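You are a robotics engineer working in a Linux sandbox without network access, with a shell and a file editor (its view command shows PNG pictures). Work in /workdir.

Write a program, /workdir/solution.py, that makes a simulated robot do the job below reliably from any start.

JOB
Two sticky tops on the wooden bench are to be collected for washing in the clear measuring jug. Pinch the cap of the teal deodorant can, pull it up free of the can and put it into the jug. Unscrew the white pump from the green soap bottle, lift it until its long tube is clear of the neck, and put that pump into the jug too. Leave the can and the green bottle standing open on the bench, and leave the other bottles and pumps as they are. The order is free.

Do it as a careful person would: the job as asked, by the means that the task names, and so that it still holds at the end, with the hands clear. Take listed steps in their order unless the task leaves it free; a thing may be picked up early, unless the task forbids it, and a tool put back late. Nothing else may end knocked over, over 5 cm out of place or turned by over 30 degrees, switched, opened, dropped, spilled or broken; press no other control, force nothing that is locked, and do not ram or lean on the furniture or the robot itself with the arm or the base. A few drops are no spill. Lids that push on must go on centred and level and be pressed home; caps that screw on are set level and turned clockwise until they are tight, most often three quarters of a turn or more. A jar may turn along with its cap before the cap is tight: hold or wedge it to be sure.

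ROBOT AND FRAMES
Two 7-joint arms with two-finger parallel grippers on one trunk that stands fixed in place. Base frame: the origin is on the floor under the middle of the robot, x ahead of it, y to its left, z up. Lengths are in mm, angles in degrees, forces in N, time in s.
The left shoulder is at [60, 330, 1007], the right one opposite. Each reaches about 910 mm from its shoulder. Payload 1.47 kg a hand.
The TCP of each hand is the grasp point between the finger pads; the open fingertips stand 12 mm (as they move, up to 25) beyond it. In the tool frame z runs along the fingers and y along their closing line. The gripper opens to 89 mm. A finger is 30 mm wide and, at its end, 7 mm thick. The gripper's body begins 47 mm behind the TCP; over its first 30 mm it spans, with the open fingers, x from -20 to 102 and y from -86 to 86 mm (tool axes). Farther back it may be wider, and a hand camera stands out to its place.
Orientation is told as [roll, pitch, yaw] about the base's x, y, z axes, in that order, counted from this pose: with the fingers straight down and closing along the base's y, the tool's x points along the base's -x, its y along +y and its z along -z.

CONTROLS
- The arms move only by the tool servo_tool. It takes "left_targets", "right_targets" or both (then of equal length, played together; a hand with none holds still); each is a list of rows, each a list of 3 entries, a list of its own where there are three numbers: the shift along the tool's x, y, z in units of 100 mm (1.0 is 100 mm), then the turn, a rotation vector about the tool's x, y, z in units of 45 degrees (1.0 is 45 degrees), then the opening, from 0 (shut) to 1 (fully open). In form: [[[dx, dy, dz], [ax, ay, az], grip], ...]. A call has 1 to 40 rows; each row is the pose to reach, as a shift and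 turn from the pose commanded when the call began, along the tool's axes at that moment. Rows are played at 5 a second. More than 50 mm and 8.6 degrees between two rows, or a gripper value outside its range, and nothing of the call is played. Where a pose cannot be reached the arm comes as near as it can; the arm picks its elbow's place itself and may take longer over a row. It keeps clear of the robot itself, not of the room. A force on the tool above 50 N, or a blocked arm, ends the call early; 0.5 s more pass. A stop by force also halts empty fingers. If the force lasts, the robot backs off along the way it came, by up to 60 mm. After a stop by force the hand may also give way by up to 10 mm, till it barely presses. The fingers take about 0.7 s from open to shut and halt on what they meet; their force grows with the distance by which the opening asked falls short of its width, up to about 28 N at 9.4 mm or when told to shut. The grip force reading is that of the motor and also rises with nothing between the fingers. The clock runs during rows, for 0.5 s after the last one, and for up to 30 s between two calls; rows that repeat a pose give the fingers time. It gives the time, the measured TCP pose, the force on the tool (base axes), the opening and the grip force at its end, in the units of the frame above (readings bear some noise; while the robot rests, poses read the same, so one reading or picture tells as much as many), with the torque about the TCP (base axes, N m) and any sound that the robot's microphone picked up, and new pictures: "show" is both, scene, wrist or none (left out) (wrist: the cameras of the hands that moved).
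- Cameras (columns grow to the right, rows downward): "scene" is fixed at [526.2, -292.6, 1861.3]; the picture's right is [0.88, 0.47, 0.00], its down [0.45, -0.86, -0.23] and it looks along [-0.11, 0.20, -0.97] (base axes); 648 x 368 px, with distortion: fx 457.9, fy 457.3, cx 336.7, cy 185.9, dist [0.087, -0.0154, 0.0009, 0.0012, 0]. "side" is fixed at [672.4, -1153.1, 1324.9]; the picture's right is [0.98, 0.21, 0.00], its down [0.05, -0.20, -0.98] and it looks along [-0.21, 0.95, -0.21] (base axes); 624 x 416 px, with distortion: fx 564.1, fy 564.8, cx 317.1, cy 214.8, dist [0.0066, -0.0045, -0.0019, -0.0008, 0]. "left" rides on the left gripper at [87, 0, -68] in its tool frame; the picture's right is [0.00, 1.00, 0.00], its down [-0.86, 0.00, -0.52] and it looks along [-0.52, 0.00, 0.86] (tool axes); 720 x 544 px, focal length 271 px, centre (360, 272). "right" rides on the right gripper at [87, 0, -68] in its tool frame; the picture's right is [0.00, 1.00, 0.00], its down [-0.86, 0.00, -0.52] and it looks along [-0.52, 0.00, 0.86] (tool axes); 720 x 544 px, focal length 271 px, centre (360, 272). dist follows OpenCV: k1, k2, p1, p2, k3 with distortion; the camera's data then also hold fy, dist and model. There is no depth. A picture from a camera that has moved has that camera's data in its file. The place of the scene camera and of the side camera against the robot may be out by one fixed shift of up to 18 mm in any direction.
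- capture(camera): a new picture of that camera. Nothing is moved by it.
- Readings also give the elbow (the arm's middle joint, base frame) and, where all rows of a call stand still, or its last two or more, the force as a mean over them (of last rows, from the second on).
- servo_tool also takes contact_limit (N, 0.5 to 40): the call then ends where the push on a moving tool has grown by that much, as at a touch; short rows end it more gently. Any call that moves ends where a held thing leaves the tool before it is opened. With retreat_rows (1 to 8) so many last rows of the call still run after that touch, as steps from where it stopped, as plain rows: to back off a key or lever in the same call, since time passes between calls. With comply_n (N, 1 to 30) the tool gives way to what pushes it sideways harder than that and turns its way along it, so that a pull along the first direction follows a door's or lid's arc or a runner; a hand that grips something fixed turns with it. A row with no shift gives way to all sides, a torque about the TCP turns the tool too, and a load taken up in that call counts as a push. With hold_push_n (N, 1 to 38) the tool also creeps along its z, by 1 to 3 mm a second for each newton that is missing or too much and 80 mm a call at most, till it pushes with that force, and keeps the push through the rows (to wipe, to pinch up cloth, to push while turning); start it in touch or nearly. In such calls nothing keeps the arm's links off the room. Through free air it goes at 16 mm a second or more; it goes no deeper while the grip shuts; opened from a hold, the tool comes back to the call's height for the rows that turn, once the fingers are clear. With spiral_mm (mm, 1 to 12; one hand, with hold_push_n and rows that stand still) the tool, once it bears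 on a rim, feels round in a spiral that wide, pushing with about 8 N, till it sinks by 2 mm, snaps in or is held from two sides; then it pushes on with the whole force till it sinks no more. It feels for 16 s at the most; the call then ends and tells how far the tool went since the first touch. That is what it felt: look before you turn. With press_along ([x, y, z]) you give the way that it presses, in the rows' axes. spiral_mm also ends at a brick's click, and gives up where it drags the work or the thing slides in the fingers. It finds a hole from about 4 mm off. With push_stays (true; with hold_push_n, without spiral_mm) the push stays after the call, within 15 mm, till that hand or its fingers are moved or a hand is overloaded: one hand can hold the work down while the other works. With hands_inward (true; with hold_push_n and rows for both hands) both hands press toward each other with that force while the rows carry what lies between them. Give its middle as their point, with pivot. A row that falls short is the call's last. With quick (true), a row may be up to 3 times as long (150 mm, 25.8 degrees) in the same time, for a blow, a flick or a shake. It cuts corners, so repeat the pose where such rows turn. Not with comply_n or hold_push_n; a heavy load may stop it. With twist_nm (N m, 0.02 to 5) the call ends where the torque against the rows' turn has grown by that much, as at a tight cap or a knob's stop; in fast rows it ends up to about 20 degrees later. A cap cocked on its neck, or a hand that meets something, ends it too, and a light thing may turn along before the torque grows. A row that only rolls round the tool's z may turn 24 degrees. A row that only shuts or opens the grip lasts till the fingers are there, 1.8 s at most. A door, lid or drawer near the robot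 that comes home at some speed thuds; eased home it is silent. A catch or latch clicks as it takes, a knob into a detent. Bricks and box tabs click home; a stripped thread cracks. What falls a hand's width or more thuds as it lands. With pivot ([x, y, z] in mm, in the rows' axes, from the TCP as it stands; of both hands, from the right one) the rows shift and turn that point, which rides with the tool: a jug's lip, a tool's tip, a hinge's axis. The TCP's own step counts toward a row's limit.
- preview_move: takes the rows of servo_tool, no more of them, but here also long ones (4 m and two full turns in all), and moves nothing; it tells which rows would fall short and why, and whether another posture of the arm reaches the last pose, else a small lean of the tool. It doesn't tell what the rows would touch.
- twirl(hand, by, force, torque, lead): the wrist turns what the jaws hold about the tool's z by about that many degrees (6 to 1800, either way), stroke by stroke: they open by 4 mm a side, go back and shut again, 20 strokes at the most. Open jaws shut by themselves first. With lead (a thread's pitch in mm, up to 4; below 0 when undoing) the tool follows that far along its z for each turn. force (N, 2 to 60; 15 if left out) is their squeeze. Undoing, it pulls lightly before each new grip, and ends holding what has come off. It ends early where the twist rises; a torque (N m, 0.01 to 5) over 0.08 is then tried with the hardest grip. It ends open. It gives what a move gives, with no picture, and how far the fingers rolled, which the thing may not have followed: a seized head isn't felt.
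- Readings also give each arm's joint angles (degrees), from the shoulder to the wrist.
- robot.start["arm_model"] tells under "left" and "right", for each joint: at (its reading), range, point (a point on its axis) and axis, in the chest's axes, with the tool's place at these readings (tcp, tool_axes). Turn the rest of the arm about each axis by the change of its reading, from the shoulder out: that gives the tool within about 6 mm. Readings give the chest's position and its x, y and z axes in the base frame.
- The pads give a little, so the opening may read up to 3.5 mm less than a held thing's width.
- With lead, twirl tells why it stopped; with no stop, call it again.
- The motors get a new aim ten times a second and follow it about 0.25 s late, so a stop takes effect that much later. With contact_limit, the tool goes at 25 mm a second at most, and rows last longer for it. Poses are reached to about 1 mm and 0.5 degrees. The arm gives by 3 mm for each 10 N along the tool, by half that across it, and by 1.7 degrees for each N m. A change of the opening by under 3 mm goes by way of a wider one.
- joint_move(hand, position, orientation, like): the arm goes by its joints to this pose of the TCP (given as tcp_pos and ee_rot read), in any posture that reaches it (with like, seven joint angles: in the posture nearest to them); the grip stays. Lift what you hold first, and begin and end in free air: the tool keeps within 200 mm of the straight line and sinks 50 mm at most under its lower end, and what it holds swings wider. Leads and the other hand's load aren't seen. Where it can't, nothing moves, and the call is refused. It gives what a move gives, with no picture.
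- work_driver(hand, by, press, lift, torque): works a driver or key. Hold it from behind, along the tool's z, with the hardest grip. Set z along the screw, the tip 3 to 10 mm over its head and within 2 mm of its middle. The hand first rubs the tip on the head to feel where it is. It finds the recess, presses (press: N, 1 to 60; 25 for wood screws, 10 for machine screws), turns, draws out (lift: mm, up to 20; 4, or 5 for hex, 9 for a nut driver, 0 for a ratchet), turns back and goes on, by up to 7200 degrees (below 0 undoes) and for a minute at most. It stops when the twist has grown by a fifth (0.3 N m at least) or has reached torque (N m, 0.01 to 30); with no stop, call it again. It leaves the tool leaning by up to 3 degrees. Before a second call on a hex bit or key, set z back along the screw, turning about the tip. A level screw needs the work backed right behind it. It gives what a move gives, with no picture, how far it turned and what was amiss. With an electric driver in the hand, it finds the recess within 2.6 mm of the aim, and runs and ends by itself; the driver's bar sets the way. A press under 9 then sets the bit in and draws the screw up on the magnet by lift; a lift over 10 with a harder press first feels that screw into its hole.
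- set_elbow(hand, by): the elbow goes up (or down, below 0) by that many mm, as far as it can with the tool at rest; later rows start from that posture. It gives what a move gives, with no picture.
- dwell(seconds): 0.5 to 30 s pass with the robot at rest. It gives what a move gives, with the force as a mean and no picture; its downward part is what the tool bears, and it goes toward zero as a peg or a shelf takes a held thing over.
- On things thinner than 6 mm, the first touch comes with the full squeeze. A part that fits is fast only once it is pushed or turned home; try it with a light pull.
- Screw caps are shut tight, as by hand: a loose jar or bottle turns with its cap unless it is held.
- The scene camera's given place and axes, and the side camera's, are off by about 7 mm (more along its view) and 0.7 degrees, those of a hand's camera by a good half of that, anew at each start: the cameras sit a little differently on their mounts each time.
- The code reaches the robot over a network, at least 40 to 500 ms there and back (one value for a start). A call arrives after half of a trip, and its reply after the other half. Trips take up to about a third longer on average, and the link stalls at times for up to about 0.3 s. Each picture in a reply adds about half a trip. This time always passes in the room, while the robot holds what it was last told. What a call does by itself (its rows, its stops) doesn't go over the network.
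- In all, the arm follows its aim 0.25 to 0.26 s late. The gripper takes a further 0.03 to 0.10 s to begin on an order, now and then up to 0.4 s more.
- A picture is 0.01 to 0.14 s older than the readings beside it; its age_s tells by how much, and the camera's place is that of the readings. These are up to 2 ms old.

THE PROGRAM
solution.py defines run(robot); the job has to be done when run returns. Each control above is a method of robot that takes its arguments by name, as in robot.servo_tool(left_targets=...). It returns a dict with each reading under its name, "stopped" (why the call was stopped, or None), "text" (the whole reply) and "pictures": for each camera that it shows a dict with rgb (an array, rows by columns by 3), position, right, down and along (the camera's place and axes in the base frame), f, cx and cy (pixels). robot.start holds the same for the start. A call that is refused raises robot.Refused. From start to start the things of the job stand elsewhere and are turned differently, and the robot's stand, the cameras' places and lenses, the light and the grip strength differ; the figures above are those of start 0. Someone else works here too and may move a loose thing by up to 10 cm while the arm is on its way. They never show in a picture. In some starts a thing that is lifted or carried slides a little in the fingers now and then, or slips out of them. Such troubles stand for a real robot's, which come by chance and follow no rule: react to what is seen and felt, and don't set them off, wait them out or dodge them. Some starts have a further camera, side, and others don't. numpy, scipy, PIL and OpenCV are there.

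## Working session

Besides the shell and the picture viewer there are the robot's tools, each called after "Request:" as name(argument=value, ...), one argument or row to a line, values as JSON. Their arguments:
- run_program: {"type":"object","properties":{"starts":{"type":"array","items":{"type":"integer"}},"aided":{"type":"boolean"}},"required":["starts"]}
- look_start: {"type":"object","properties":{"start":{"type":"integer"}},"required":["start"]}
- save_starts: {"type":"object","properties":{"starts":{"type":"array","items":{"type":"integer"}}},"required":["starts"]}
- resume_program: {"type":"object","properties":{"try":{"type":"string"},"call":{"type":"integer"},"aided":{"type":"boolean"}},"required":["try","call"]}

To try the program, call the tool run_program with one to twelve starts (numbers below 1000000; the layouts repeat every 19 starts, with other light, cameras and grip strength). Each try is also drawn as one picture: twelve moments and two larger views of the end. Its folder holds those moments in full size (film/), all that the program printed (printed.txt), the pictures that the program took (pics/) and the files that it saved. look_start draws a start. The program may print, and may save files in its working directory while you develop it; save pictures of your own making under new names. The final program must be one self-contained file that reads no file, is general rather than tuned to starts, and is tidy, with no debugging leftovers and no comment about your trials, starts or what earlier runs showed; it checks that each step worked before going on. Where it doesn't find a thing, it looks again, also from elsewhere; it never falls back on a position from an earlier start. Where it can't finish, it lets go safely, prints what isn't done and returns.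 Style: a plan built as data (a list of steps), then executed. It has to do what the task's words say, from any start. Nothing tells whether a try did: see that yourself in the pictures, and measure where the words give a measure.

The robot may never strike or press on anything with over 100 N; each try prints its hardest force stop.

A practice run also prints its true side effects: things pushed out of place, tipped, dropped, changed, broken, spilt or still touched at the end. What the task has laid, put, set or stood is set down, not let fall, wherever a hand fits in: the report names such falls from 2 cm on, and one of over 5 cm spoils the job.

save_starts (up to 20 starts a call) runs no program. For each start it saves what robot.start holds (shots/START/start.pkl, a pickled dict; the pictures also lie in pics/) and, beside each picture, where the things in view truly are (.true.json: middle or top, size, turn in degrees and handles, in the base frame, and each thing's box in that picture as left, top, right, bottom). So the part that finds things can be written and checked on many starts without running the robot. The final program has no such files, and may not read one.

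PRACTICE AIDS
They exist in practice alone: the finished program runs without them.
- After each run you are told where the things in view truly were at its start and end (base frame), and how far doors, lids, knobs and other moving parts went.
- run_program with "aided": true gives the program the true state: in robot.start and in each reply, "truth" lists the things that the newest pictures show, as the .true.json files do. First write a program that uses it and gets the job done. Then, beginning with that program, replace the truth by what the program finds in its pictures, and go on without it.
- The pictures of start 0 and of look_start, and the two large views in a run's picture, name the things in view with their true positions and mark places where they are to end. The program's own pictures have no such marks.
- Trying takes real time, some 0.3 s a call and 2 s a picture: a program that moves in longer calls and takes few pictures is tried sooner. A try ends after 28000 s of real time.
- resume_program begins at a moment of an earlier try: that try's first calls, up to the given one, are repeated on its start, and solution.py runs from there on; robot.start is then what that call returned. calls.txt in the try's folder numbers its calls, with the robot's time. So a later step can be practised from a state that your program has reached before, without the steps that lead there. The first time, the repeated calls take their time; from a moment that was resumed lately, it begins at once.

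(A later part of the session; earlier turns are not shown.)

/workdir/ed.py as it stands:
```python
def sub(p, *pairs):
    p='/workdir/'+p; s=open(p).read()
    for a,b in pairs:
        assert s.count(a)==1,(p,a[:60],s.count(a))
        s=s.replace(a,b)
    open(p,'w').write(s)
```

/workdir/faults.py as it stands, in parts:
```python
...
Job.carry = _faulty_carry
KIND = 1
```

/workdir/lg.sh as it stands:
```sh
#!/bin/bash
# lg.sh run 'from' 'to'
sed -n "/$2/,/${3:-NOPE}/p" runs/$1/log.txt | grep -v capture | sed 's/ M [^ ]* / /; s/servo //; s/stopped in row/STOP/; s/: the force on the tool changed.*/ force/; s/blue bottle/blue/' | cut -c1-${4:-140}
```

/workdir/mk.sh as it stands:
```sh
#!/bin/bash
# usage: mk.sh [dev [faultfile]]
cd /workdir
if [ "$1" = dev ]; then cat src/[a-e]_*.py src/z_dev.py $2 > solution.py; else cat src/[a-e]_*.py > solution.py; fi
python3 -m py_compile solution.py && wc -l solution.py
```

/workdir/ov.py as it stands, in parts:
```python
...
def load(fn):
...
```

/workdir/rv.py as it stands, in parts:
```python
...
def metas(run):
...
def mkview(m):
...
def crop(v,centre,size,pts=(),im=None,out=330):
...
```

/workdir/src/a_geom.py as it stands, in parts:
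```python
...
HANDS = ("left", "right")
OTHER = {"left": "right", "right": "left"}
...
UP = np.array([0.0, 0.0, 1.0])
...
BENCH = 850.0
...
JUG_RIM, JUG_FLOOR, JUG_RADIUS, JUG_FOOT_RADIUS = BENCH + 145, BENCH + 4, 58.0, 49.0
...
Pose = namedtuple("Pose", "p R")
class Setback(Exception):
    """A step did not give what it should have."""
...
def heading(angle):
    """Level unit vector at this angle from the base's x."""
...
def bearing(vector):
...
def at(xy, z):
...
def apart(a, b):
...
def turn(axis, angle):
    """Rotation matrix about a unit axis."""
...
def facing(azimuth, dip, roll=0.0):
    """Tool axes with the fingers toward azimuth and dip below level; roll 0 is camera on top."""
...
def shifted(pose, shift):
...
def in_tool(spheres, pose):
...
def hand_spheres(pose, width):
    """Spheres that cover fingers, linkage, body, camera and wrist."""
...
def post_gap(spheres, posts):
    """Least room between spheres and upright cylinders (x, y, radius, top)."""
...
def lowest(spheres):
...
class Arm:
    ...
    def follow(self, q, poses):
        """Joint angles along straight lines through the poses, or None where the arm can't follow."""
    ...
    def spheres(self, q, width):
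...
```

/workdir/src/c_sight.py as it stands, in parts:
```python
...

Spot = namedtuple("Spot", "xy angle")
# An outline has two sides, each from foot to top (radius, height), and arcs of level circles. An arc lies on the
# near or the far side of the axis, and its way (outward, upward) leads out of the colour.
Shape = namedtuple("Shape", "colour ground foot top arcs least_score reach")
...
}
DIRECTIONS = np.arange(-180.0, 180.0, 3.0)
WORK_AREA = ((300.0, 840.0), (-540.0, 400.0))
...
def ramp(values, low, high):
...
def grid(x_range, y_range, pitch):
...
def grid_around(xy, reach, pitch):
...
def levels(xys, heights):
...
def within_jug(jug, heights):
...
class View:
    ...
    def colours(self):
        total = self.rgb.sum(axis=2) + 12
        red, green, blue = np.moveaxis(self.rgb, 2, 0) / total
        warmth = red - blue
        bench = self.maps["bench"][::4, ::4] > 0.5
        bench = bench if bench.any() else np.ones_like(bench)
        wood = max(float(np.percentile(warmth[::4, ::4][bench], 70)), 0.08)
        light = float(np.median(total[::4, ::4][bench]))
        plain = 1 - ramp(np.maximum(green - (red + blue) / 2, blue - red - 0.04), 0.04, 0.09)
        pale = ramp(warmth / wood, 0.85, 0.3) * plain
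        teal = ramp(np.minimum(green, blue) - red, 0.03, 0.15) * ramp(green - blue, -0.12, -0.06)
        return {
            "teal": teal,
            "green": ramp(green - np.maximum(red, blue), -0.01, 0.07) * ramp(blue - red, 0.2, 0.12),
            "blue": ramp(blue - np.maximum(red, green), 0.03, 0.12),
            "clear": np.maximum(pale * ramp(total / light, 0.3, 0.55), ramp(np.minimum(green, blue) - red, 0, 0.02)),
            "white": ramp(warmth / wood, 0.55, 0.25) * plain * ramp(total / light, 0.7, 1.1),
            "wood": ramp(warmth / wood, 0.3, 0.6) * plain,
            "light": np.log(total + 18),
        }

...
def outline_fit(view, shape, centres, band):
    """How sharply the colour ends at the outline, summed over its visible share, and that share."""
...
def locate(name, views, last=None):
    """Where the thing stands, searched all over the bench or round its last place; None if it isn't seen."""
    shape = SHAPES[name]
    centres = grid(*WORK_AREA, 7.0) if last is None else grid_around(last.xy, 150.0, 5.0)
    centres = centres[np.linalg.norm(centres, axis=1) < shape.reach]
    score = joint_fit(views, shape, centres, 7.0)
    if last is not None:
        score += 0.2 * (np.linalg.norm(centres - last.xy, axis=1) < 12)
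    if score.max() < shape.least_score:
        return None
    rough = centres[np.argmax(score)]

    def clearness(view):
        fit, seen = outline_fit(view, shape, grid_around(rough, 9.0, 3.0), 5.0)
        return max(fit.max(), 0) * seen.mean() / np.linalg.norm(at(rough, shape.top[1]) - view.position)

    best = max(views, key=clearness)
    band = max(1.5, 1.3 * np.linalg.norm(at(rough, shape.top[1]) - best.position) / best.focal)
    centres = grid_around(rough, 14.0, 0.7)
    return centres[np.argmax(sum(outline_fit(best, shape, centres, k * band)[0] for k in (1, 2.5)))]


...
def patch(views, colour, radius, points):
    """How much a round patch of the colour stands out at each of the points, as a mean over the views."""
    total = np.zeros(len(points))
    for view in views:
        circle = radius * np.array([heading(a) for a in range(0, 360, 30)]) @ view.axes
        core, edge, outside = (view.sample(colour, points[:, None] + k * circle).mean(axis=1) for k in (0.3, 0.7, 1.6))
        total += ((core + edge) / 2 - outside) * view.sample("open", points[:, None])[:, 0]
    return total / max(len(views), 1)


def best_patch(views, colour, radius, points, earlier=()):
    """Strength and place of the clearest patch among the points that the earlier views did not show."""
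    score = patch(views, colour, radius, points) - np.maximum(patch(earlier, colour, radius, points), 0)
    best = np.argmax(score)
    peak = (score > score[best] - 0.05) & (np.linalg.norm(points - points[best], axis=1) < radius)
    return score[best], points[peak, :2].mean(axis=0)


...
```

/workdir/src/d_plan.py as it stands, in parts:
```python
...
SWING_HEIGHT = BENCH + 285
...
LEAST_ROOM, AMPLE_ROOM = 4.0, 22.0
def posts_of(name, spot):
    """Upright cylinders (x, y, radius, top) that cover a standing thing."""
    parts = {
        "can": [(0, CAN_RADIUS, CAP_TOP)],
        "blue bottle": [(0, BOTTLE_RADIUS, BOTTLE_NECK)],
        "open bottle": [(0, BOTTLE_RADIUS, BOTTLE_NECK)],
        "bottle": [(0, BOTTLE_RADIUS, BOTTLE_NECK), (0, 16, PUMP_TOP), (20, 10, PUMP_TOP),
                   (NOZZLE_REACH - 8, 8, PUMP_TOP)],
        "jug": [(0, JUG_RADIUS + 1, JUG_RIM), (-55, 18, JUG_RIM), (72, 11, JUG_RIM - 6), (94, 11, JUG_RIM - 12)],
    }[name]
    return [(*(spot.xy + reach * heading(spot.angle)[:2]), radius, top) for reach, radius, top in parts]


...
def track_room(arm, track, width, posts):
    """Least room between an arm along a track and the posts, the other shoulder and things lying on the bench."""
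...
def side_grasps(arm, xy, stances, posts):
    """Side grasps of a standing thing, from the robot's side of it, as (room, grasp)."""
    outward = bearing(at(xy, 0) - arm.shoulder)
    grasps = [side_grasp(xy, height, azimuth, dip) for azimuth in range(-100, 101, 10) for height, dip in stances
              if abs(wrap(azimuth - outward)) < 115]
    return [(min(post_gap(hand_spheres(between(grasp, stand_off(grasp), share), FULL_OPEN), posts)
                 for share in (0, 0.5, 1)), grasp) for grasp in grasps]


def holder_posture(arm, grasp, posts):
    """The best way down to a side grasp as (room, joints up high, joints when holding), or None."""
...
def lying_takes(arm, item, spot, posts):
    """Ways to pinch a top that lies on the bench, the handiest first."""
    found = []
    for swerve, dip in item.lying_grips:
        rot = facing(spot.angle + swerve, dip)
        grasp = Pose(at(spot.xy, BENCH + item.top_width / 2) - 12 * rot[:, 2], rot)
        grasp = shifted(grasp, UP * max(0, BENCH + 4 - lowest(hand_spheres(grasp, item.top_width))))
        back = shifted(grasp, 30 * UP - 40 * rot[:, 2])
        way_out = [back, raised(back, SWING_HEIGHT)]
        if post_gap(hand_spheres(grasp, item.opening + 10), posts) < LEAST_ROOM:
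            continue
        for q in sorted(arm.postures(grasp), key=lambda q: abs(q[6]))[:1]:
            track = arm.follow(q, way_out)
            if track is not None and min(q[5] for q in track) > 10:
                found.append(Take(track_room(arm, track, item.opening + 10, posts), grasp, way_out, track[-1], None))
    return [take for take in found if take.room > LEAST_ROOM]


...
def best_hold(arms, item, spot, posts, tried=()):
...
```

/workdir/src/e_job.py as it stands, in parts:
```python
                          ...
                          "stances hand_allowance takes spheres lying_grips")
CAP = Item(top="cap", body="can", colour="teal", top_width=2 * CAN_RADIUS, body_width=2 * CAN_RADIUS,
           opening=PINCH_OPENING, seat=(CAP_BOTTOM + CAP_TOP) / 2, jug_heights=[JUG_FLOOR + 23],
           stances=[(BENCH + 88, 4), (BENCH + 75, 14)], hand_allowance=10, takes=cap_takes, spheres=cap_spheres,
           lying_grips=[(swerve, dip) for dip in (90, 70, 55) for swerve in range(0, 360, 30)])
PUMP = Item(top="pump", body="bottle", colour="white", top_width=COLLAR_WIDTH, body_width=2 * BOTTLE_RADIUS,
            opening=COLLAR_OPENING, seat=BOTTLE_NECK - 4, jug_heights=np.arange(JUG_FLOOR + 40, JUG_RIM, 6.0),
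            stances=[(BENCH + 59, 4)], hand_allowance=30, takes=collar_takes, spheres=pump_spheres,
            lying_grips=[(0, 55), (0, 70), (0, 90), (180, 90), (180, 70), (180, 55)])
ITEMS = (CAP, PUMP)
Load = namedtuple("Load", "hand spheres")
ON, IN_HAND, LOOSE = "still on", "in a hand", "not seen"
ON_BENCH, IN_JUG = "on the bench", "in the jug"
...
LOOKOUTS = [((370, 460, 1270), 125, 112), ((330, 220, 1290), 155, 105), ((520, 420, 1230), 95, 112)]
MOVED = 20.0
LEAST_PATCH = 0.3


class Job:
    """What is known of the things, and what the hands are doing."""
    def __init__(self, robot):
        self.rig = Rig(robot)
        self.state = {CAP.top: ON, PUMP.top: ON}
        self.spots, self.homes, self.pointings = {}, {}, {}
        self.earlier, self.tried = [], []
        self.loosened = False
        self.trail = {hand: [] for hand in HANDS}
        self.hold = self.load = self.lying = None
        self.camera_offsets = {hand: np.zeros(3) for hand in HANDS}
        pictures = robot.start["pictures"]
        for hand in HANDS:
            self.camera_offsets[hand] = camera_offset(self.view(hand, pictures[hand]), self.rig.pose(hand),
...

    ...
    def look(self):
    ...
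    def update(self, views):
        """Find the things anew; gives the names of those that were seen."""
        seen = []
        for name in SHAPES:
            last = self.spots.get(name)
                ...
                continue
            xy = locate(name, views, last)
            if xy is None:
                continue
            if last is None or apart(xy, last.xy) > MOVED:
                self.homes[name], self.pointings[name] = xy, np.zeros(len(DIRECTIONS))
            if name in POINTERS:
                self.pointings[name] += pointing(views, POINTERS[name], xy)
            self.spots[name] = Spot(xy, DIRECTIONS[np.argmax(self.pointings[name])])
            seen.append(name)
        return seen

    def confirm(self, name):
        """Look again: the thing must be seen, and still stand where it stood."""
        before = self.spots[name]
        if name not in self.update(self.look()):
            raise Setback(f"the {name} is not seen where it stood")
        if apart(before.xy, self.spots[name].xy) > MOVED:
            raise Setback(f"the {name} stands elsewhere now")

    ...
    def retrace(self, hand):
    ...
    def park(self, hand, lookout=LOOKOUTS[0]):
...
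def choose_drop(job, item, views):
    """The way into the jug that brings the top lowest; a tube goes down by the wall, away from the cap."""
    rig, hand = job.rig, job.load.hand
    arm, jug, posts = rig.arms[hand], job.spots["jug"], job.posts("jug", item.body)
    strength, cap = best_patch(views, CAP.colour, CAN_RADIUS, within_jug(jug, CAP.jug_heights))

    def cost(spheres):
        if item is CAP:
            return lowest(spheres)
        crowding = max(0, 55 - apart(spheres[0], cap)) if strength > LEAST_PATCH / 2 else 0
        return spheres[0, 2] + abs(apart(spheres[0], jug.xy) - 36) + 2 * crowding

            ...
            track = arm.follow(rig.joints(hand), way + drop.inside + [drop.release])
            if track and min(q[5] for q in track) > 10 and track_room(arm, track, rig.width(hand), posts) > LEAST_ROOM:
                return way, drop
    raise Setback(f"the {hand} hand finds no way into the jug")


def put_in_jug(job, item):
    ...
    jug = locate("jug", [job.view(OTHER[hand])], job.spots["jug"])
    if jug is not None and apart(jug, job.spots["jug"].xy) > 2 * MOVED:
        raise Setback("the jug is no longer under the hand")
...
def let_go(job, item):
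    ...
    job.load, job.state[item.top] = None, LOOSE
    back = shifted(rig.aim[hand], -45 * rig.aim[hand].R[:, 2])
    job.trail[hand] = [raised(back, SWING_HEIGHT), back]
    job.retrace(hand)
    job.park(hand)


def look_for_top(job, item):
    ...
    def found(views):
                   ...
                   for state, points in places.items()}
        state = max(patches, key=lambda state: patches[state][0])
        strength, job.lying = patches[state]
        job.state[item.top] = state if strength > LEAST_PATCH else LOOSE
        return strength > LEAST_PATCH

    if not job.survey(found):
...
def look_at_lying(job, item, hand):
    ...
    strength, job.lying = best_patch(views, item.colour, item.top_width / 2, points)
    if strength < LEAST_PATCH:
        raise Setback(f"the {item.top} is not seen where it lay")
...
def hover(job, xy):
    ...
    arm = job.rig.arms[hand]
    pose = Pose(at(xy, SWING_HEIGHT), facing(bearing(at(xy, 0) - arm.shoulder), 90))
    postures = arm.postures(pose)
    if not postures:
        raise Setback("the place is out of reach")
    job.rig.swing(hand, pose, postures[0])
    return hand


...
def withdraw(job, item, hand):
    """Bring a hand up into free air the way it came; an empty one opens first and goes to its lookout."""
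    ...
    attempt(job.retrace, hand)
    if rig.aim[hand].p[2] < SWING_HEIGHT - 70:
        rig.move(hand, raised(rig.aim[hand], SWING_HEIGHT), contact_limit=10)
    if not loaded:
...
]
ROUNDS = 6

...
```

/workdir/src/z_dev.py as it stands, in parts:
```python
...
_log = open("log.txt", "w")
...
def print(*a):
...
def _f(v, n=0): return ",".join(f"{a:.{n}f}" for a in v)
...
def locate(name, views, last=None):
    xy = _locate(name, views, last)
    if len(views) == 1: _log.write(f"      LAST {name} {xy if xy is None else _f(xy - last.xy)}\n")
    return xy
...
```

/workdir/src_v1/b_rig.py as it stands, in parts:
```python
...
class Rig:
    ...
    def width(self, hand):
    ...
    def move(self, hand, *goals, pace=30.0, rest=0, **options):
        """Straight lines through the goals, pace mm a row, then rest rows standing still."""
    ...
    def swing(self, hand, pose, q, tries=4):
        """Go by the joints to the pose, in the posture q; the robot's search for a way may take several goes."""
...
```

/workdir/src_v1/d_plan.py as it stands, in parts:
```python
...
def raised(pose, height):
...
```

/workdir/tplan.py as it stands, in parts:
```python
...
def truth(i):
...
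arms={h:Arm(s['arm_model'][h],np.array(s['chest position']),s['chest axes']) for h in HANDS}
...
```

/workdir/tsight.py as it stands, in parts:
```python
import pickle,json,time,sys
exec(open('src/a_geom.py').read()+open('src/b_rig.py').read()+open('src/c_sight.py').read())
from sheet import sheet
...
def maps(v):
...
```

```bash
cd /workdir && python3 - <<'E'
from ed import sub
sub('src/c_sight.py',
('''Spot = namedtuple("Spot", "xy angle")
''','''Spot = namedtuple("Spot", "xy angle")
Sighting = namedtuple("Sighting", "xy doubt")
'''),
('''    band = max(1.5, 1.3 * np.linalg.norm(at(rough, shape.top[1]) - best.position) / best.focal)
    centres = grid_around(rough, 14.0, 0.7)
    return centres[np.argmax(sum(outline_fit(best, shape, centres, k * band)[0] for k in (1, 2.5)))]
''','''    ray = best.position - at(rough, shape.top[1])
    band = max(1.5, 1.3 * np.linalg.norm(ray) / best.focal)
    centres = grid_around(rough, 14.0, 0.7)
    xy = centres[np.argmax(sum(outline_fit(best, shape, centres, k * band)[0] for k in (1, 2.5)))]
    return Sighting(xy, 3 + np.radians(CAMERA_TILT_ERROR) * (ray @ ray) / max(ray[2], 60))
'''),
('''DIRECTIONS = ''','''CAMERA_TILT_ERROR = 0.4
DIRECTIONS = '''))
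sub('src/e_job.py',
('''MOVED = 20.0
LEAST_PATCH = 0.3
''','''MOVED = 10.0
# How much a patch must stand out to count as a top; a thing in the jug also shows faintly at places behind it.
LEAST_PATCH = {IN_JUG: 0.15, ON: 0.2, ON_BENCH: 0.35}
'''),
('''self.spots, self.homes, self.pointings = {}, {}, {}''','''self.spots, self.doubts, self.homes, self.pointings = {}, {}, {}, {}'''),
('''        """Find the things anew; gives the names of those that were seen."""
        seen = []
''','''        """Find the things anew; tells for each one that is seen whether it has moved."""
        moved = {}
'''),
('''            xy = locate(name, views, last)
            if xy is None:
                continue
            if last is None or apart(xy, last.xy) > MOVED:
                self.homes[name], self.pointings[name] = xy, np.zeros(len(DIRECTIONS))
''','''            sighting = locate(name, views, last)
            if sighting is None:
                continue
            xy, doubt = sighting
            moved[name] = last is None or apart(xy, last.xy) > MOVED + doubt + self.doubts[name]
            if moved[name]:
                self.homes[name], self.pointings[name] = xy, np.zeros(len(DIRECTIONS))
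            elif doubt > self.doubts[name] + 4:
                xy, doubt = last.xy, self.doubts[name]
'''),
('''            self.spots[name] = Spot(xy, DIRECTIONS[np.argmax(self.pointings[name])])
            seen.append(name)
        return seen
''','''            self.spots[name], self.doubts[name] = Spot(xy, DIRECTIONS[np.argmax(self.pointings[name])]), doubt
        return moved
'''),
('''        before = self.spots[name]
        if name not in self.update(self.look()):
            raise Setback(f"the {name} is not seen where it stood")
        if apart(before.xy, self.spots[name].xy) > MOVED:
''','''        moved = self.update(self.look())
        if name not in moved:
            raise Setback(f"the {name} is not seen where it stood")
        if moved[name]:
'''),
('''    if jug is not None and apart(jug, job.spots["jug"].xy) > 2 * MOVED:''','''    if jug and apart(jug.xy, job.spots["jug"].xy) > JUG_FOOT_RADIUS:'''),
('''if strength > LEAST_PATCH / 2 else 0''','''if strength > LEAST_PATCH[IN_JUG] else 0'''),
('''    arm, jug, posts = rig.arms[hand], job.spots["jug"], job.posts("jug", item.body)
''','''    arm, jug = rig.arms[hand], job.spots["jug"]
    posts = job.posts("jug") + posts_of("jug handle", jug)
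'''),
('''            if track and min(q[5] for q in track) > 10 and track_room(arm, track, rig.width(hand), posts) > LEAST_ROOM:
                return way, drop
''','''            if (track and min(q[5] for q in track) > 10
                    and track_room(arm, track[1:], rig.width(hand) + 10, posts) > LEAST_ROOM):
                return way, drop
'''),
('''    back = shifted(rig.aim[hand], -45 * rig.aim[hand].R[:, 2])
    job.trail[hand] = [raised(back, SWING_HEIGHT), back]
    job.retrace(hand)
    job.park(hand)
''','''    job.trail[hand] = [shifted(rig.aim[hand], -45 * rig.aim[hand].R[:, 2])]
    withdraw(job, item, hand)
'''),
('''        state = max(patches, key=lambda state: patches[state][0])
        strength, job.lying = patches[state]
        job.state[item.top] = state if strength > LEAST_PATCH else LOOSE
        return strength > LEAST_PATCH
''','''        state = max(patches, key=lambda state: patches[state][0] - LEAST_PATCH[state])
        strength, job.lying = patches[state]
        if strength > LEAST_PATCH[state]:
            job.state[item.top] = state
        return job.state[item.top] != LOOSE
'''),
('''    if strength < LEAST_PATCH:''','''    if strength < LEAST_PATCH[ON_BENCH]:'''),
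('''    pose = Pose(at(xy, SWING_HEIGHT), facing(bearing(at(xy, 0) - arm.shoulder), 90))
    postures = arm.postures(pose)
    if not postures:
        raise Setback("the place is out of reach")
    job.rig.swing(hand, pose, postures[0])
    return hand
''','''    outward = bearing(at(xy, 0) - arm.shoulder)
    for dip in (85, 70, 55):
        pose = Pose(at(xy, SWING_HEIGHT) - (90 - dip) * heading(outward), facing(outward, dip))
        for q in arm.postures(pose)[:1]:
            job.rig.swing(hand, pose, q)
            return hand
    raise Setback("the place is out of reach")
'''),
('''for dip in (90, 70, 55) for swerve''','''for dip in (90, 70, 108, 55, 118) for swerve'''),
('''[(0, 55), (0, 70), (0, 90), (180, 90), (180, 70), (180, 55)]''','''[(0, 55), (0, 70), (180, 110), (0, 90), (180, 90), (180, 70), (0, 110), (180, 55)]'''),
('''        rig.move(hand, raised(rig.aim[hand], SWING_HEIGHT), contact_limit=10)''','''        rig.move(hand, raised(rig.aim[hand], SWING_HEIGHT - 20), contact_limit=10)'''),
('''    if rig.aim[hand].p[2] < SWING_HEIGHT - 70:''','''    if rig.aim[hand].p[2] < SWING_HEIGHT - 40:'''))
sub('src/d_plan.py',
('''    parts = {
''','''    handle = [(72, 11, JUG_RIM - 6), (94, 11, JUG_RIM - 12)]
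    parts = {
'''),
('''(-55, 18, JUG_RIM), (72, 11, JUG_RIM - 6), (94, 11, JUG_RIM - 12)],
''','''(-55, 18, JUG_RIM), *handle],
        "jug handle": handle,
'''),
('''        if post_gap(hand_spheres(grasp, item.opening + 10), posts) < LEAST_ROOM:
''','''        hand = hand_spheres(grasp, item.opening + 10)
        if post_gap(hand, posts) < LEAST_ROOM or lowest(hand) < BENCH + 2:
'''))
sub('src/z_dev.py',('_f(xy - last.xy)','_f(xy.xy - last.xy)'))
E
cat > tdrop.py <<'E'
from tplan import *
class FR: pass
for i in range(19):
    T=truth(i); out=[]
    for item in (CAP,PUMP):
        P=[p for n,sp in T.items() if n!=item.body for p in posts_of(n,sp)]; h=best_hold(arms,item,T[item.body],P)
        if h is None: out.append('-'); continue
        hand=OTHER[h.holder]; job=Job.__new__(Job); job.spots=T; job.state={'cap':IN_HAND if item is CAP else IN_JUG,'pump':ON if item is CAP else IN_HAND}; job.tried=[]
        g=h.take.grasp; load=in_tool(item.spheres(T[item.body]),g); now=h.take.way_out[-1]; q=h.take.q_high
        if item is PUMP: now=Pose(now.p,turn(UP,180)@now.R); q=arms[hand].follow(q,[Pose(now.p,turn(UP,90)@g.R),now])[-1]
        rig=FR(); rig.arms=arms; rig.aim={hand:now}; rig.joints=lambda h:q; rig.width=lambda h:item.top_width-1; job.rig=rig; job.load=Load(hand,load); t=time.time()
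        try:
            way,d=choose_drop(job,item,[]); out.append(f'{item.top} z {d.release.p[2]:.0f} tilt {np.degrees(np.arccos(-d.release.R[2,2])):.0f} {time.time()-t:.1f}s')
        except Setback as e: out.append(str(e))
    print(i,' | '.join(out))
T=truth(3); P=[p for n,sp in T.items() for p in posts_of(n,sp)]
print([(round(t.room),round(bearing(t.grasp.R[:,2]))) for h in HANDS for t in lying_takes(arms[h],CAP,Spot(np.array([545.,-69]),0),P)])
E
python3 tdrop.py; sed -i 's/^KIND = 1/KIND = 0/' faults.py; ./mk.sh dev faults.py
```

```text
0 cap z 973 tilt 0 0.4s | pump z 972 tilt 14 0.6s
1 cap z 972 tilt 0 0.5s | pump z 972 tilt 14 0.6s
2 cap z 972 tilt 0 0.4s | pump z 972 tilt 14 0.6s
3 cap z 973 tilt 0 0.4s | pump z 972 tilt 14 0.5s
4 cap z 973 tilt 0 0.4s | pump z 972 tilt 14 0.7s
5 cap z 973 tilt 14 0.4s | pump z 972 tilt 14 0.6s
6 cap z 972 tilt 0 0.4s | -
7 cap z 972 tilt 0 0.4s | pump z 972 tilt 14 0.5s
8 cap z 973 tilt 14 0.5s | pump z 976 tilt 14 0.9s
9 cap z 972 tilt 0 0.4s | pump z 972 tilt 14 0.5s
10 cap z 972 tilt 0 0.4s | pump z 972 tilt 14 0.5s
11 cap z 972 tilt 0 0.4s | pump z 972 tilt 14 0.5s
12 cap z 972 tilt 0 0.5s | pump z 972 tilt 14 0.5s
13 cap z 972 tilt 0 0.4s | pump z 972 tilt 14 0.5s
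14 cap z 973 tilt 0 0.4s | pump z 972 tilt 14 0.7s
15 cap z 973 tilt 0 0.4s | pump z 972 tilt 14 0.5s
16 cap z 972 tilt 0 0.4s | pump z 972 tilt 14 0.6s
17 - | pump z 972 tilt 14 0.5s
18 cap z 972 tilt 14 0.4s | pump z 972 tilt 14 0.5s
[(15, 90), (19, 120), (16, 90), (38, 120)]
1495 solution.py
```

Request:
run_program(
  starts=[1,5,9,14],
  aided=true,
)

```text
start 1: the program ran to its end; ended at 349 s after 201 calls; force stops 0; side effects: none; picture: runs/012_start1/film.png
truly, at the start (base frame, mm): deodorant can middle [415.0, -387.0, 927.0], turned -131.0 degrees; lid middle [415.0, -387.0, 994.0], turned -131.0 degrees; measuring jug middle [558.0, -20.0, 922.0], turned 131.0 degrees; soap bottle middle [550.0, 130.0, 906.0], turned 90.0 degrees; soap pump middle [550.0, 130.0, 915.0], turned 90.0 degrees; soap pump head middle [550.0, 137.0, 990.0], slid to -0.0 (shut 0.0, open 12.0); soap bottle middle [720.0, 30.0, 906.0], turned -90.0 degrees; soap pump head middle [843.0, 169.0, 990.0], slid to -0.0 (shut 0.0, open 12.0); bottle cap middle [810.0, 310.0, 1048.0], turned -100.0 degrees; soap pump middle [850.0, 170.0, 915.0], turned -170.0 degrees; soap pump middle [742.0, -91.0, 866.0], turned -30.0 degrees; soap pump head middle [711.0, -160.0, 864.0], slid to -0.0 (shut 0.0, open 12.0); soap bottle middle [850.0, 170.0, 906.0], turned -170.0 degrees
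truly, at the end (base frame, mm): deodorant can middle [415.0, -386.0, 927.0], turned -131.0 degrees; lid middle [570.0, -10.0, 875.0], turned -150.0 degrees; measuring jug middle [558.0, -20.0, 922.0], turned 131.0 degrees; soap bottle middle [550.0, 126.0, 906.0], turned 89.0 degrees; soap pump middle [568.0, -53.0, 907.0], turned 114.0 degrees
truly, parts that move: soap pump head slides from 0 (shut) to 12 (open) mm: -0 at the start, -0 to -0 on the way, -0 at the end; top drawer chest drawer slides from 0 (shut) to 575 (open) mm: 0 at the start, 0 to 0 on the way, 0 at the end; pump sleeve turns from 0 (shut) to 360 (open) degrees: 0 at the start, -0.7 to 0 on the way, -0.7 at the end; cleaning cupboard drawer slides from 0 (shut) to 575 (open) mm: 0 at the start, 0 to 0 on the way, 0 at the end
Setback: the left hand has lost what it carried.
Setback: the left hand has lost what it carried.
Done: the cap is in the jug.
Done: the pump is in the jug.

start 5: the program ran to its end; ended at 374 s after 208 calls; force stops 0; side effects: none; picture: runs/012_start5/film.png
truly, at the start (base frame, mm): deodorant can middle [528.0, -364.0, 927.0], turned -40.0 degrees; lid middle [528.0, -364.0, 994.0], turned -40.0 degrees; measuring jug middle [527.0, -129.0, 922.0], turned 22.0 degrees; soap bottle middle [500.0, 230.0, 906.0], turned 90.0 degrees; soap pump middle [500.0, 230.0, 915.0], turned 90.0 degrees; soap pump head middle [500.0, 237.0, 990.0], slid to -0.0 (shut 0.0, open 12.0)
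truly, at the end (base frame, mm): deodorant can middle [526.0, -364.0, 927.0], turned -40.0 degrees; lid middle [513.0, -130.0, 878.0], turned 44.0 degrees; measuring jug middle [526.0, -127.0, 922.0], turned 21.0 degrees; soap bottle middle [498.0, 233.0, 906.0], turned 90.0 degrees; soap pump middle [510.0, -155.0, 907.0], turned 76.0 degrees
truly, parts that move: soap pump head slides from 0 (shut) to 12 (open) mm: -0 at the start, -0 to -0 on the way, -0 at the end; second drawer chest drawer slides from 0 (shut) to 575 (open) mm: 0 at the start, 0 to 0 on the way, 0 at the end; right soap cupboard door turns from 0 (shut) to 108 (open) degrees: 0 at the start, 0 to 0 on the way, 0 at the end; pump sleeve turns from 0 (shut) to 360 (open) degrees: -0 at the start, -0 to -0 on the way, 0 at the end; pump sleeve turns from 0 (shut) to 360 (open) degrees: 0 at the start, 0 to 0 on the way, 0 at the end; pump sleeve turns from 0 (shut) to 360 (open) degrees: -0 at the start, -0 to -0 on the way, -0 at the end
Setback: the left hand has lost what it carried.
Setback: the fingers closed to 0 mm, which is not the cap.
Setback: the left hand has lost what it carried.
Done: the cap is in the jug.
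Done: the pump is in the jug.

start 9: the program ran to its end; ended at 426 s after 234 calls; force stops 0; side effects: none; picture: runs/012_start9/film.png
truly, at the start (base frame, mm): deodorant can middle [522.0, -141.0, 927.0], turned -136.0 degrees; lid middle [522.0, -141.0, 994.0], turned -136.0 degrees; measuring jug middle [387.0, -136.0, 922.0], turned 93.0 degrees; soap bottle middle [500.0, 180.0, 906.0], turned 90.0 degrees; soap pump middle [500.0, 180.0, 915.0], turned 90.0 degrees; soap pump head middle [500.0, 187.0, 990.0], slid to -0.0 (shut 0.0, open 12.0)
truly, at the end (base frame, mm): deodorant can middle [520.0, -141.0, 927.0], turned -136.0 degrees; lid middle [398.0, -138.0, 875.0], turned -142.0 degrees; measuring jug middle [387.0, -136.0, 922.0], turned 93.0 degrees; soap bottle middle [500.0, 180.0, 906.0], turned 90.0 degrees; soap pump middle [383.0, -156.0, 899.0], turned -101.0 degrees
truly, parts that move: soap pump head slides from 0 (shut) to 12 (open) mm: -0 at the start, -0 to -0 on the way, -0 at the end; pump sleeve turns from 0 (shut) to 360 (open) degrees: 0 at the start, -0.1 to 0 on the way, -0.1 at the end; pump sleeve turns from 0 (shut) to 360 (open) degrees: 0 at the start, 0 to 0 on the way, 0 at the end; pump sleeve turns from 0 (shut) to 360 (open) degrees: -0 at the start, -0 to -0 on the way, -0 at the end; pump sleeve turns from 0 (shut) to 360 (open) degrees: 0 at the start, 0 to 0 on the way, 0 at the end; pump sleeve turns from 0 (shut) to 360 (open) degrees: 0 at the start, 0 to 0 on the way, 0 at the end; pump sleeve turns from 0 (shut) to 360 (open) degrees: 0 at the start, 0 to 0 on the way, 0 at the end; pump sleeve turns from 0 (shut) to 360 (open) degrees: 0 at the start, 0 to 0 on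 the way, 0 at the end
Setback: the left hand has lost what it carried.
Setback: something stands in the way to the can.
Setback: the can stands elsewhere now.
Setback: the left hand has lost what it carried.
Done: the cap is in the jug.
Done: the pump is in the jug.

start 14: the program ran to its end; ended at 328 s after 189 calls; force stops 0; side effects: none; picture: runs/012_start14/film.png
truly, at the start (base frame, mm): deodorant can middle [582.0, -186.0, 927.0], turned 29.0 degrees; lid middle [582.0, -186.0, 994.0], turned 29.0 degrees; measuring jug middle [414.0, -8.0, 922.0], turned 121.0 degrees; soap bottle middle [500.0, 180.0, 906.0], turned 90.0 degrees; soap pump middle [500.0, 180.0, 915.0], turned 90.0 degrees; soap pump head middle [500.0, 187.0, 990.0], slid to -0.0 (shut 0.0, open 12.0)
truly, at the end (base frame, mm): deodorant can middle [579.0, -186.0, 927.0], turned 31.0 degrees; lid middle [442.0, -13.0, 875.0], turned 73.0 degrees; measuring jug middle [413.0, -8.0, 922.0], turned 121.0 degrees; soap bottle middle [501.0, 186.0, 906.0], turned 94.0 degrees; soap pump middle [430.0, -37.0, 900.0], turned 144.0 degrees
truly, parts that move: soap pump head slides from 0 (shut) to 12 (open) mm: -0 at the start, -0 to -0 on the way, -0 at the end; pump sleeve turns from 0 (shut) to 360 (open) degrees: 0 at the start, -0.4 to 0 on the way, -0.4 at the end; pump sleeve turns from 0 (shut) to 360 (open) degrees: -0 at the start, -0 to -0 on the way, -0 at the end; pump sleeve turns from 0 (shut) to 360 (open) degrees: 0 at the start, 0 to 0 on the way, 0 at the end; pump sleeve turns from 0 (shut) to 360 (open) degrees: -0.4 at the start, -0.4 to -0.4 on the way, -0.4 at the end; pump sleeve turns from 0 (shut) to 360 (open) degrees: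 -0 at the start, -0 to -0 on the way, -0 at the end
Setback: the left hand has lost what it carried.
Setback: the left hand has lost what it carried.
Done: the cap is in the jug.
Done: the pump is in the jug.
```

```bash
cd /workdir && cat > ev.sh <<'E'
#!/bin/bash
grep -E 'FAULT|PATCH|Setback|TRUE (lid|measuring|deod)|^## (pick|hold)' runs/$1/log.txt | cut -c1-70 | sed 's/^ *//' | awk '/TRUE lid/{l=$0; next} {if(l){print l; l=""} print}' | grep -v ' 0.0[0-4] at' | head -${2:-60} | paste -sd'|' | sed -E 's/PATCH //g; s/n29[0-9]/ON/g; s/n13[0-9]{3}/BENCH/g; s/n(37[0-9]|63[0-9]{2})/JUG/g; s/n1089/near/g; s/yaw [-0-9.]+ //g; s/## //g; s/TRUE //g; s/Setback: the/!/g'
E
chmod +x ev.sh; for s in 1 5 9 14; do echo "== $s"; ./ev.sh 012_start$s; done; ./lg.sh 012_start5 '## pick up the fallen cap' 'Setback' 120 | head -16
```

```text
== 1
deodorant can 415,-387,927 tilt 0|lid 415,-387,994 tilt 0|measuring jug 568,-31,922 tilt 0|hold the can|lid 418,-387,994 tilt 0|deodorant can 418,-387,927 tilt 0|lid 417,-375,1067 tilt 0|FAULT: fingers opened|lid 417,-376,1001 tilt 23|! left hand has lost what it carried.|teal ON 0.50 at 414,-380|teal BENCH 0.28 at 467,-271|hold the can|lid 414,-343,1097 tilt 22|teal JUG 0.05 at 569,-43|lid 570,-10,875 tilt 0|teal JUG 0.28 at 578,-8|teal BENCH 0.16 at 409,-355|hold the bottle|FAULT: fingers opened|! left hand has lost what it carried.|white JUG 0.09 at 565,-11|white ON 0.72 at 548,132|white BENCH 0.20 at 665,-65|hold the bottle|teal JUG 0.55 at 575,-8|white JUG 0.50 at 571,-6|white BENCH 0.29 at 669,-207
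== 5
deodorant can 528,-364,927 tilt 0|lid 528,-364,994 tilt 0|measuring jug 513,-134,922 tilt 0|hold the can|lid 523,-344,1066 tilt 0|FAULT: fingers opened|lid 466,-213,874 tilt 90|! left hand has lost what it carried.|teal BENCH 0.86 at 462,-210|pick up the fallen cap|teal near 1.00 at 462,-212|teal near 0.99 at 470,-190|lid 432,-226,874 tilt 90|! fingers closed to 0 mm, which is not the cap.|lid 432,-222,874 tilt 90|teal BENCH 0.97 at 432,-219|pick up the fallen cap|teal near 1.00 at 428,-220|teal near 1.00 at 437,-222|lid 413,-225,1123 tilt 91|lid 510,-133,878 tilt 90|teal JUG 0.37 at 515,-132|teal BENCH 0.12 at 532,-193|hold the bottle|FAULT: fingers opened|! left hand has lost what it carried.|white JUG 0.05 at 528,-151|white ON 0.82 at 500,231|white BENCH 0.18 at 592,84|hold the bottle|teal JUG 0.25 at 515,-119|lid 513,-130,878 tilt 90|white JUG 0.50 at 513,-115|white BENCH 0.33 at 582,30
== 9
deodorant can 522,-141,927 tilt 0|lid 522,-141,994 tilt 0|measuring jug 388,-151,922 tilt 0|hold the can|lid 518,-133,1071 tilt 0|FAULT: fingers opened|lid 518,-130,1001 tilt 24|! left hand has lost what it carried.|teal ON 0.81 at 522,-133|teal BENCH 0.26 at 597,74|hold the can|Setback: something stands in the way to the can.|hold the can|! can stands elsewhere now.|hold the can|deodorant can 519,-141,927 tilt 0|lid 505,-122,1107 tilt 17|lid 388,-151,875 tilt 0|teal JUG 0.31 at 393,-134|teal BENCH 0.11 at 553,-47|hold the bottle|FAULT: fingers opened|! left hand has lost what it carried.|white JUG 0.06 at 405,-147|white ON 0.81 at 501,179|white BENCH 0.23 at 592,12|hold the bottle|teal JUG 0.31 at 394,-132|lid 398,-138,875 tilt 0|white JUG 0.51 at 407,-132|white BENCH 0.36 at 421,-59
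== 14
deodorant can 582,-186,927 tilt 0|lid 582,-186,994 tilt 0|measuring jug 422,-21,922 tilt 0|hold the can|deodorant can 578,-186,927 tilt 0|lid 573,-170,1063 tilt 0|FAULT: fingers opened|lid 552,58,871 tilt 180|! left hand has lost what it carried.|teal BENCH 0.58 at 549,56|pick up the fallen cap|teal near 0.93 at 546,61|teal near 0.88 at 545,58|lid 553,61,1119 tilt 180|lid 438,-21,875 tilt 180|teal BENCH 0.11 at 628,-124|teal JUG 0.21 at 453,3|teal BENCH 0.10 at 469,19|hold the bottle|FAULT: fingers opened|! left hand has lost what it carried.|white ON 0.84 at 503,183|white BENCH 0.18 at 597,21|hold the bottle|lid 442,-13,875 tilt 180|white JUG 0.52 at 445,-15|white BENCH 0.27 at 493,-137
## pick up the fallen cap
39 t79 joint r p 457.6,-211.7,1135.3 r 0,5,-163 F -1.0,0.8,-0.3 w 89.2 q 16,-15,1,106,0,84,-0 | -0,1,0 w 89.2 
      PATCH teal n1089 1.00 at 462,-212
41 t82 joint r p 450.3,-232.8,1134.3 r 0,-28,60 F 1.2,0.1,0.0 w 89.2 q -1,-28,2,123,26,72,115 | -1,0,-0 w 89.2 
42 t84 r p 450.3,-232.8,1134.5 r 0,-28,60 F -0.3,0.8,0.4 w 79.7 q -1,-28,2,123,26,72,115 | -0,1,0 w 89.2 
43 t88 r p 449.1,-234.0,949.9 r 0,-28,60 F 0.4,0.2,0.2 w 79.7 q 3,-22,2,148,35,43,101 | -1,-0,-0 w 89.2 
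      TRUE soap bottle 670,130,906 yaw -90.0 tilt 0
      PATCH teal n1089 0.99 at 470,-190
45 t89 r p 456.8,-210.5,950.4 r 0,-28,60 F 0.4,-1.3,-0.9 w 79.7 q 4,-20,4,146,36,42,104 | -1,-0,-0 w 89.2 
46 t92 r p 465.2,-193.3,884.6 r 0,-28,60 F 0.0,-0.6,-0.4 w 79.7 q 8,-10,5,148,46,30,95 | 1,-1,0 w 89.2 
47 t94 r p 465.3,-193.7,885.0 r 0,-28,60 F 0.1,-0.1,-0.2 w 0.0 q 8,-10,5,148,46,30,95 | 0,-0,-0 w 89.2 
      TRUE lid 432,-226,874 yaw 28.0 tilt 90
## Setback: the fingers closed to 0 mm, which is not the cap.
## pick up the fallen cap
54 t106 joint r p 427.6,-219.6,1134.6 r 0,5,-163 F -0.6,1.1,0.4 w 88.9 q 16,-21,1,112,0,84,0 | 0,0,0 w 89.2 
      PATCH teal n1089 1.00 at 428,-220
```

```bash
cd /workdir && cat > /tmp/a.py <<'E'
exec(open('rv.py').read())
from tplan import truth
ims=[]
for run,c in (('012_start5',None),('012_start14',None),('011_start0',None)):
    L=open(f'runs/{run}/log.txt').read().split('\n'); M=metas(run)
    ns=[int(L[j].split()[0]) for i,l in enumerate(L) if 'n1089' in l and 'teal' in l for j in [max(k for k in range(i) if 'capture' in L[k])]]
    for m in M:
        if m['n'] in ns:
            v=mkview(m); c=[p for k,(p,t) in m['truth'].items() if k[0]=='lid' and p[2]<900][0]
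            pts=levels(grid_around(c[:2]+[3,-4],24.,1.5),[874]); s,xy=best_patch([v],'teal',24,pts); print(run,m['n'],s,xy-c[:2])
            ims.append(crop(v,c,70,[c,at(xy,874)],out=250))
cv2.imwrite('v/a.png',np.vstack([np.hstack(ims[:4]),np.hstack(ims[4:8])])[...,::-1])
for st in range(100,112):
    M=metas(f'010_start{st}'); J=truth(st%19)['jug']; L=open(f'runs/010_start{st}/log.txt').read().split('\n')
    i=L.index('## find the green bottle and the jug'); n=[int(l.split()[0]) for l in L[i:] if 'capture' in l][:2]
    out=[]
    for ms in (M[:2],[m for m in M if m['n'] in n]):
        vs=[mkview(m) for m in ms]
        for v in vs:
            t=v.rgb.sum(2)+12; r,g,b=np.moveaxis(v.rgb,2,0)/t; v.maps['soft']=ramp(np.minimum(g,b)-r,0.01,0.07)*ramp(g-b,-.12,-.06)
        out+=[best_patch(vs,c,24,within_jug(J,[877]))[0] for c in ('teal','soft')]+[best_patch(vs,'soft',24,levels(grid(*WORK_AREA,6.),[874]),vs0 if ms is not M[:2] and out else [])[0] if out else 0]
        vs0=vs
    print(st,' '.join(f'{a:.2f}' for a in out))
E
python3 /tmp/a.py
```

```text
012_start5 40 1.0 [-4.  1.]
012_start5 44 0.9568271040916443 [ 1. 16.]
012_start5 55 0.9993941783905029 [-4.  2.]
012_start5 59 1.0 [5. 0.]
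012_start14 39 0.9352301359176636 [-6.  2.]
012_start14 43 0.8822801113128662 [-7.  1.]
011_start0 44 0.9996813535690308 [-1. -2.]
011_start0 49 0.9420625567436218 [ 2. -2.]
100 0.00 0.01 0.00 0.35 0.69 0.62
101 0.00 0.00 0.00 0.21 0.50 0.42
102 0.00 0.01 0.00 0.38 0.67 0.60
103 0.00 0.00 0.00 0.19 0.43 0.39
104 0.00 0.00 0.00 0.33 0.64 0.58
105 0.00 0.01 0.00 0.43 0.80 0.75
106 0.00 0.05 0.00 0.31 0.72 0.63
107 0.00 0.07 0.00 0.37 0.72 0.67
108 0.00 0.08 0.00 0.48 0.82 0.78
109 0.00 0.00 0.00 0.26 0.57 0.50
110 0.00 0.01 0.00 0.39 0.62 0.55
111 0.00 0.00 0.00 0.34 0.70 0.65
```

View /workdir/v/a.png

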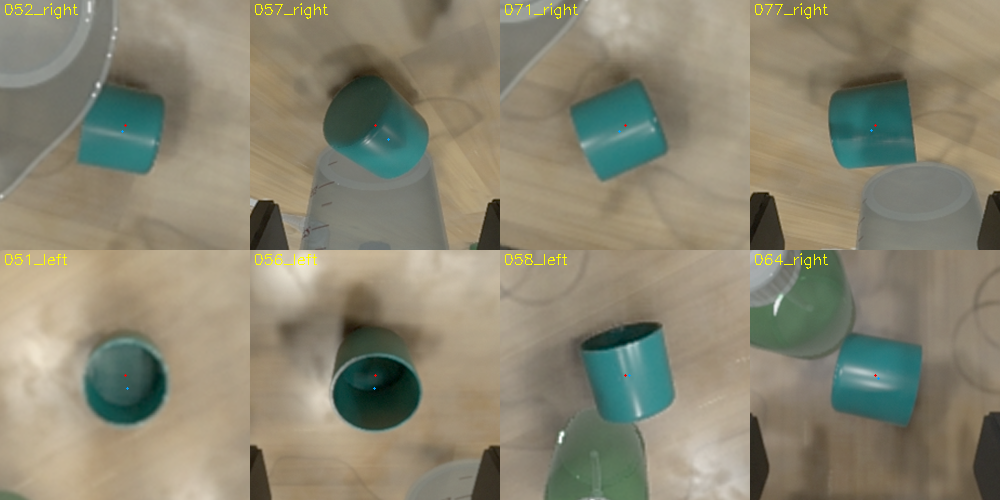

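```bash
cd /workdir && python3 - <<'E'
from ed import sub
sub('src/c_sight.py',
('''        teal = ramp(np.minimum(green, blue) - red, 0.03, 0.15) * ramp(green - blue, -0.12, -0.06)
        return {
            "teal": teal,
''','''        coolness, not_blue = np.minimum(green, blue) - red, ramp(green - blue, -0.12, -0.06)
        return {
            "teal": ramp(coolness, 0.03, 0.15) * not_blue,
            "faint teal": ramp(coolness, 0.01, 0.07) * not_blue,
'''),
('''ramp(np.minimum(green, blue) - red, 0, 0.02))''','''ramp(coolness, 0, 0.02))'''),
('''(np.linalg.norm(points - points[best], axis=1) < radius)''','''(np.linalg.norm(points - points[best], axis=1) < 1.5 * radius)'''),
('''for k in (0.3, 0.7, 1.6))''','''for k in (0.3, 0.75, 1.5))'''))
sub('src/e_job.py',('colour="teal"','colour="faint teal"'),('ROUNDS = 6','ROUNDS = 8'),
('''{IN_JUG: 0.15, ON: 0.2, ON_BENCH: 0.35}''','''{IN_JUG: 0.18, ON: 0.2, ON_BENCH: 0.38}'''))
E
sed -i "s/best_patch(\[v\],'teal'/best_patch([v],'faint teal'/; /^for st in range(100/,\$d" /tmp/a.py; python3 /tmp/a.py
cat > faults2.py <<'E'

# ---- deliberate faults for practice: believed places are falsified, as if the thing had been moved; or the jug is refused
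_done = set()
def _falsify(job, name, shift):
    if name not in _done:
        _done.add(name); s = job.spots[name]; job.spots[name] = Spot(s.xy + shift, s.angle); _log.write(f"## FAULT: {name} believed {shift} off\n")
_hold_body = hold_body
def _faulty_hold(job, item):
    _falsify(job, item.body, np.array([40., -50]) if item is CAP else np.array([-20., 60]))
    _hold_body(job, item)
PLAN = [s._replace(action=_faulty_hold) if s.action is _hold_body else s for s in PLAN]
_choose_drop = choose_drop
def choose_drop(job, item, views):
    if job.homes["bottle"][1] > 200: raise Setback("FAULT: no way into the jug")
    return _choose_drop(job, item, views)
_carry = Job.carry
def _faulty_carry(self, *poses, **options):
    top = "cap" if len(self.load.spheres) <= 2 else "pump"
    if options.get("pace") == 20.0 and top not in _done:
        _done.add(top); shift = np.array([30., 50 if top == "cap" else -60]); s = self.spots["jug"]
        self.spots["jug"] = Spot(s.xy + shift, s.angle); poses = [shifted(p, at(shift, 0)) for p in poses]; _log.write("## FAULT: jug believed off\n")
    return _carry(self, *poses, **options)
Job.carry = _faulty_carry
E
./mk.sh dev faults2.py
```

```text
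012_start5 40 1.0 [-3.  1.]
012_start5 44 0.9654964208602905 [ 3. 11.]
012_start5 55 1.0 [-4.  2.]
012_start5 59 1.0 [ 4. -0.]
012_start14 39 1.0 [-3.  2.]
012_start14 43 0.9402057528495789 [-9. -0.]
011_start0 44 1.0 [-0. -2.]
011_start0 49 1.0 [ 1. -2.]
1494 solution.py
```

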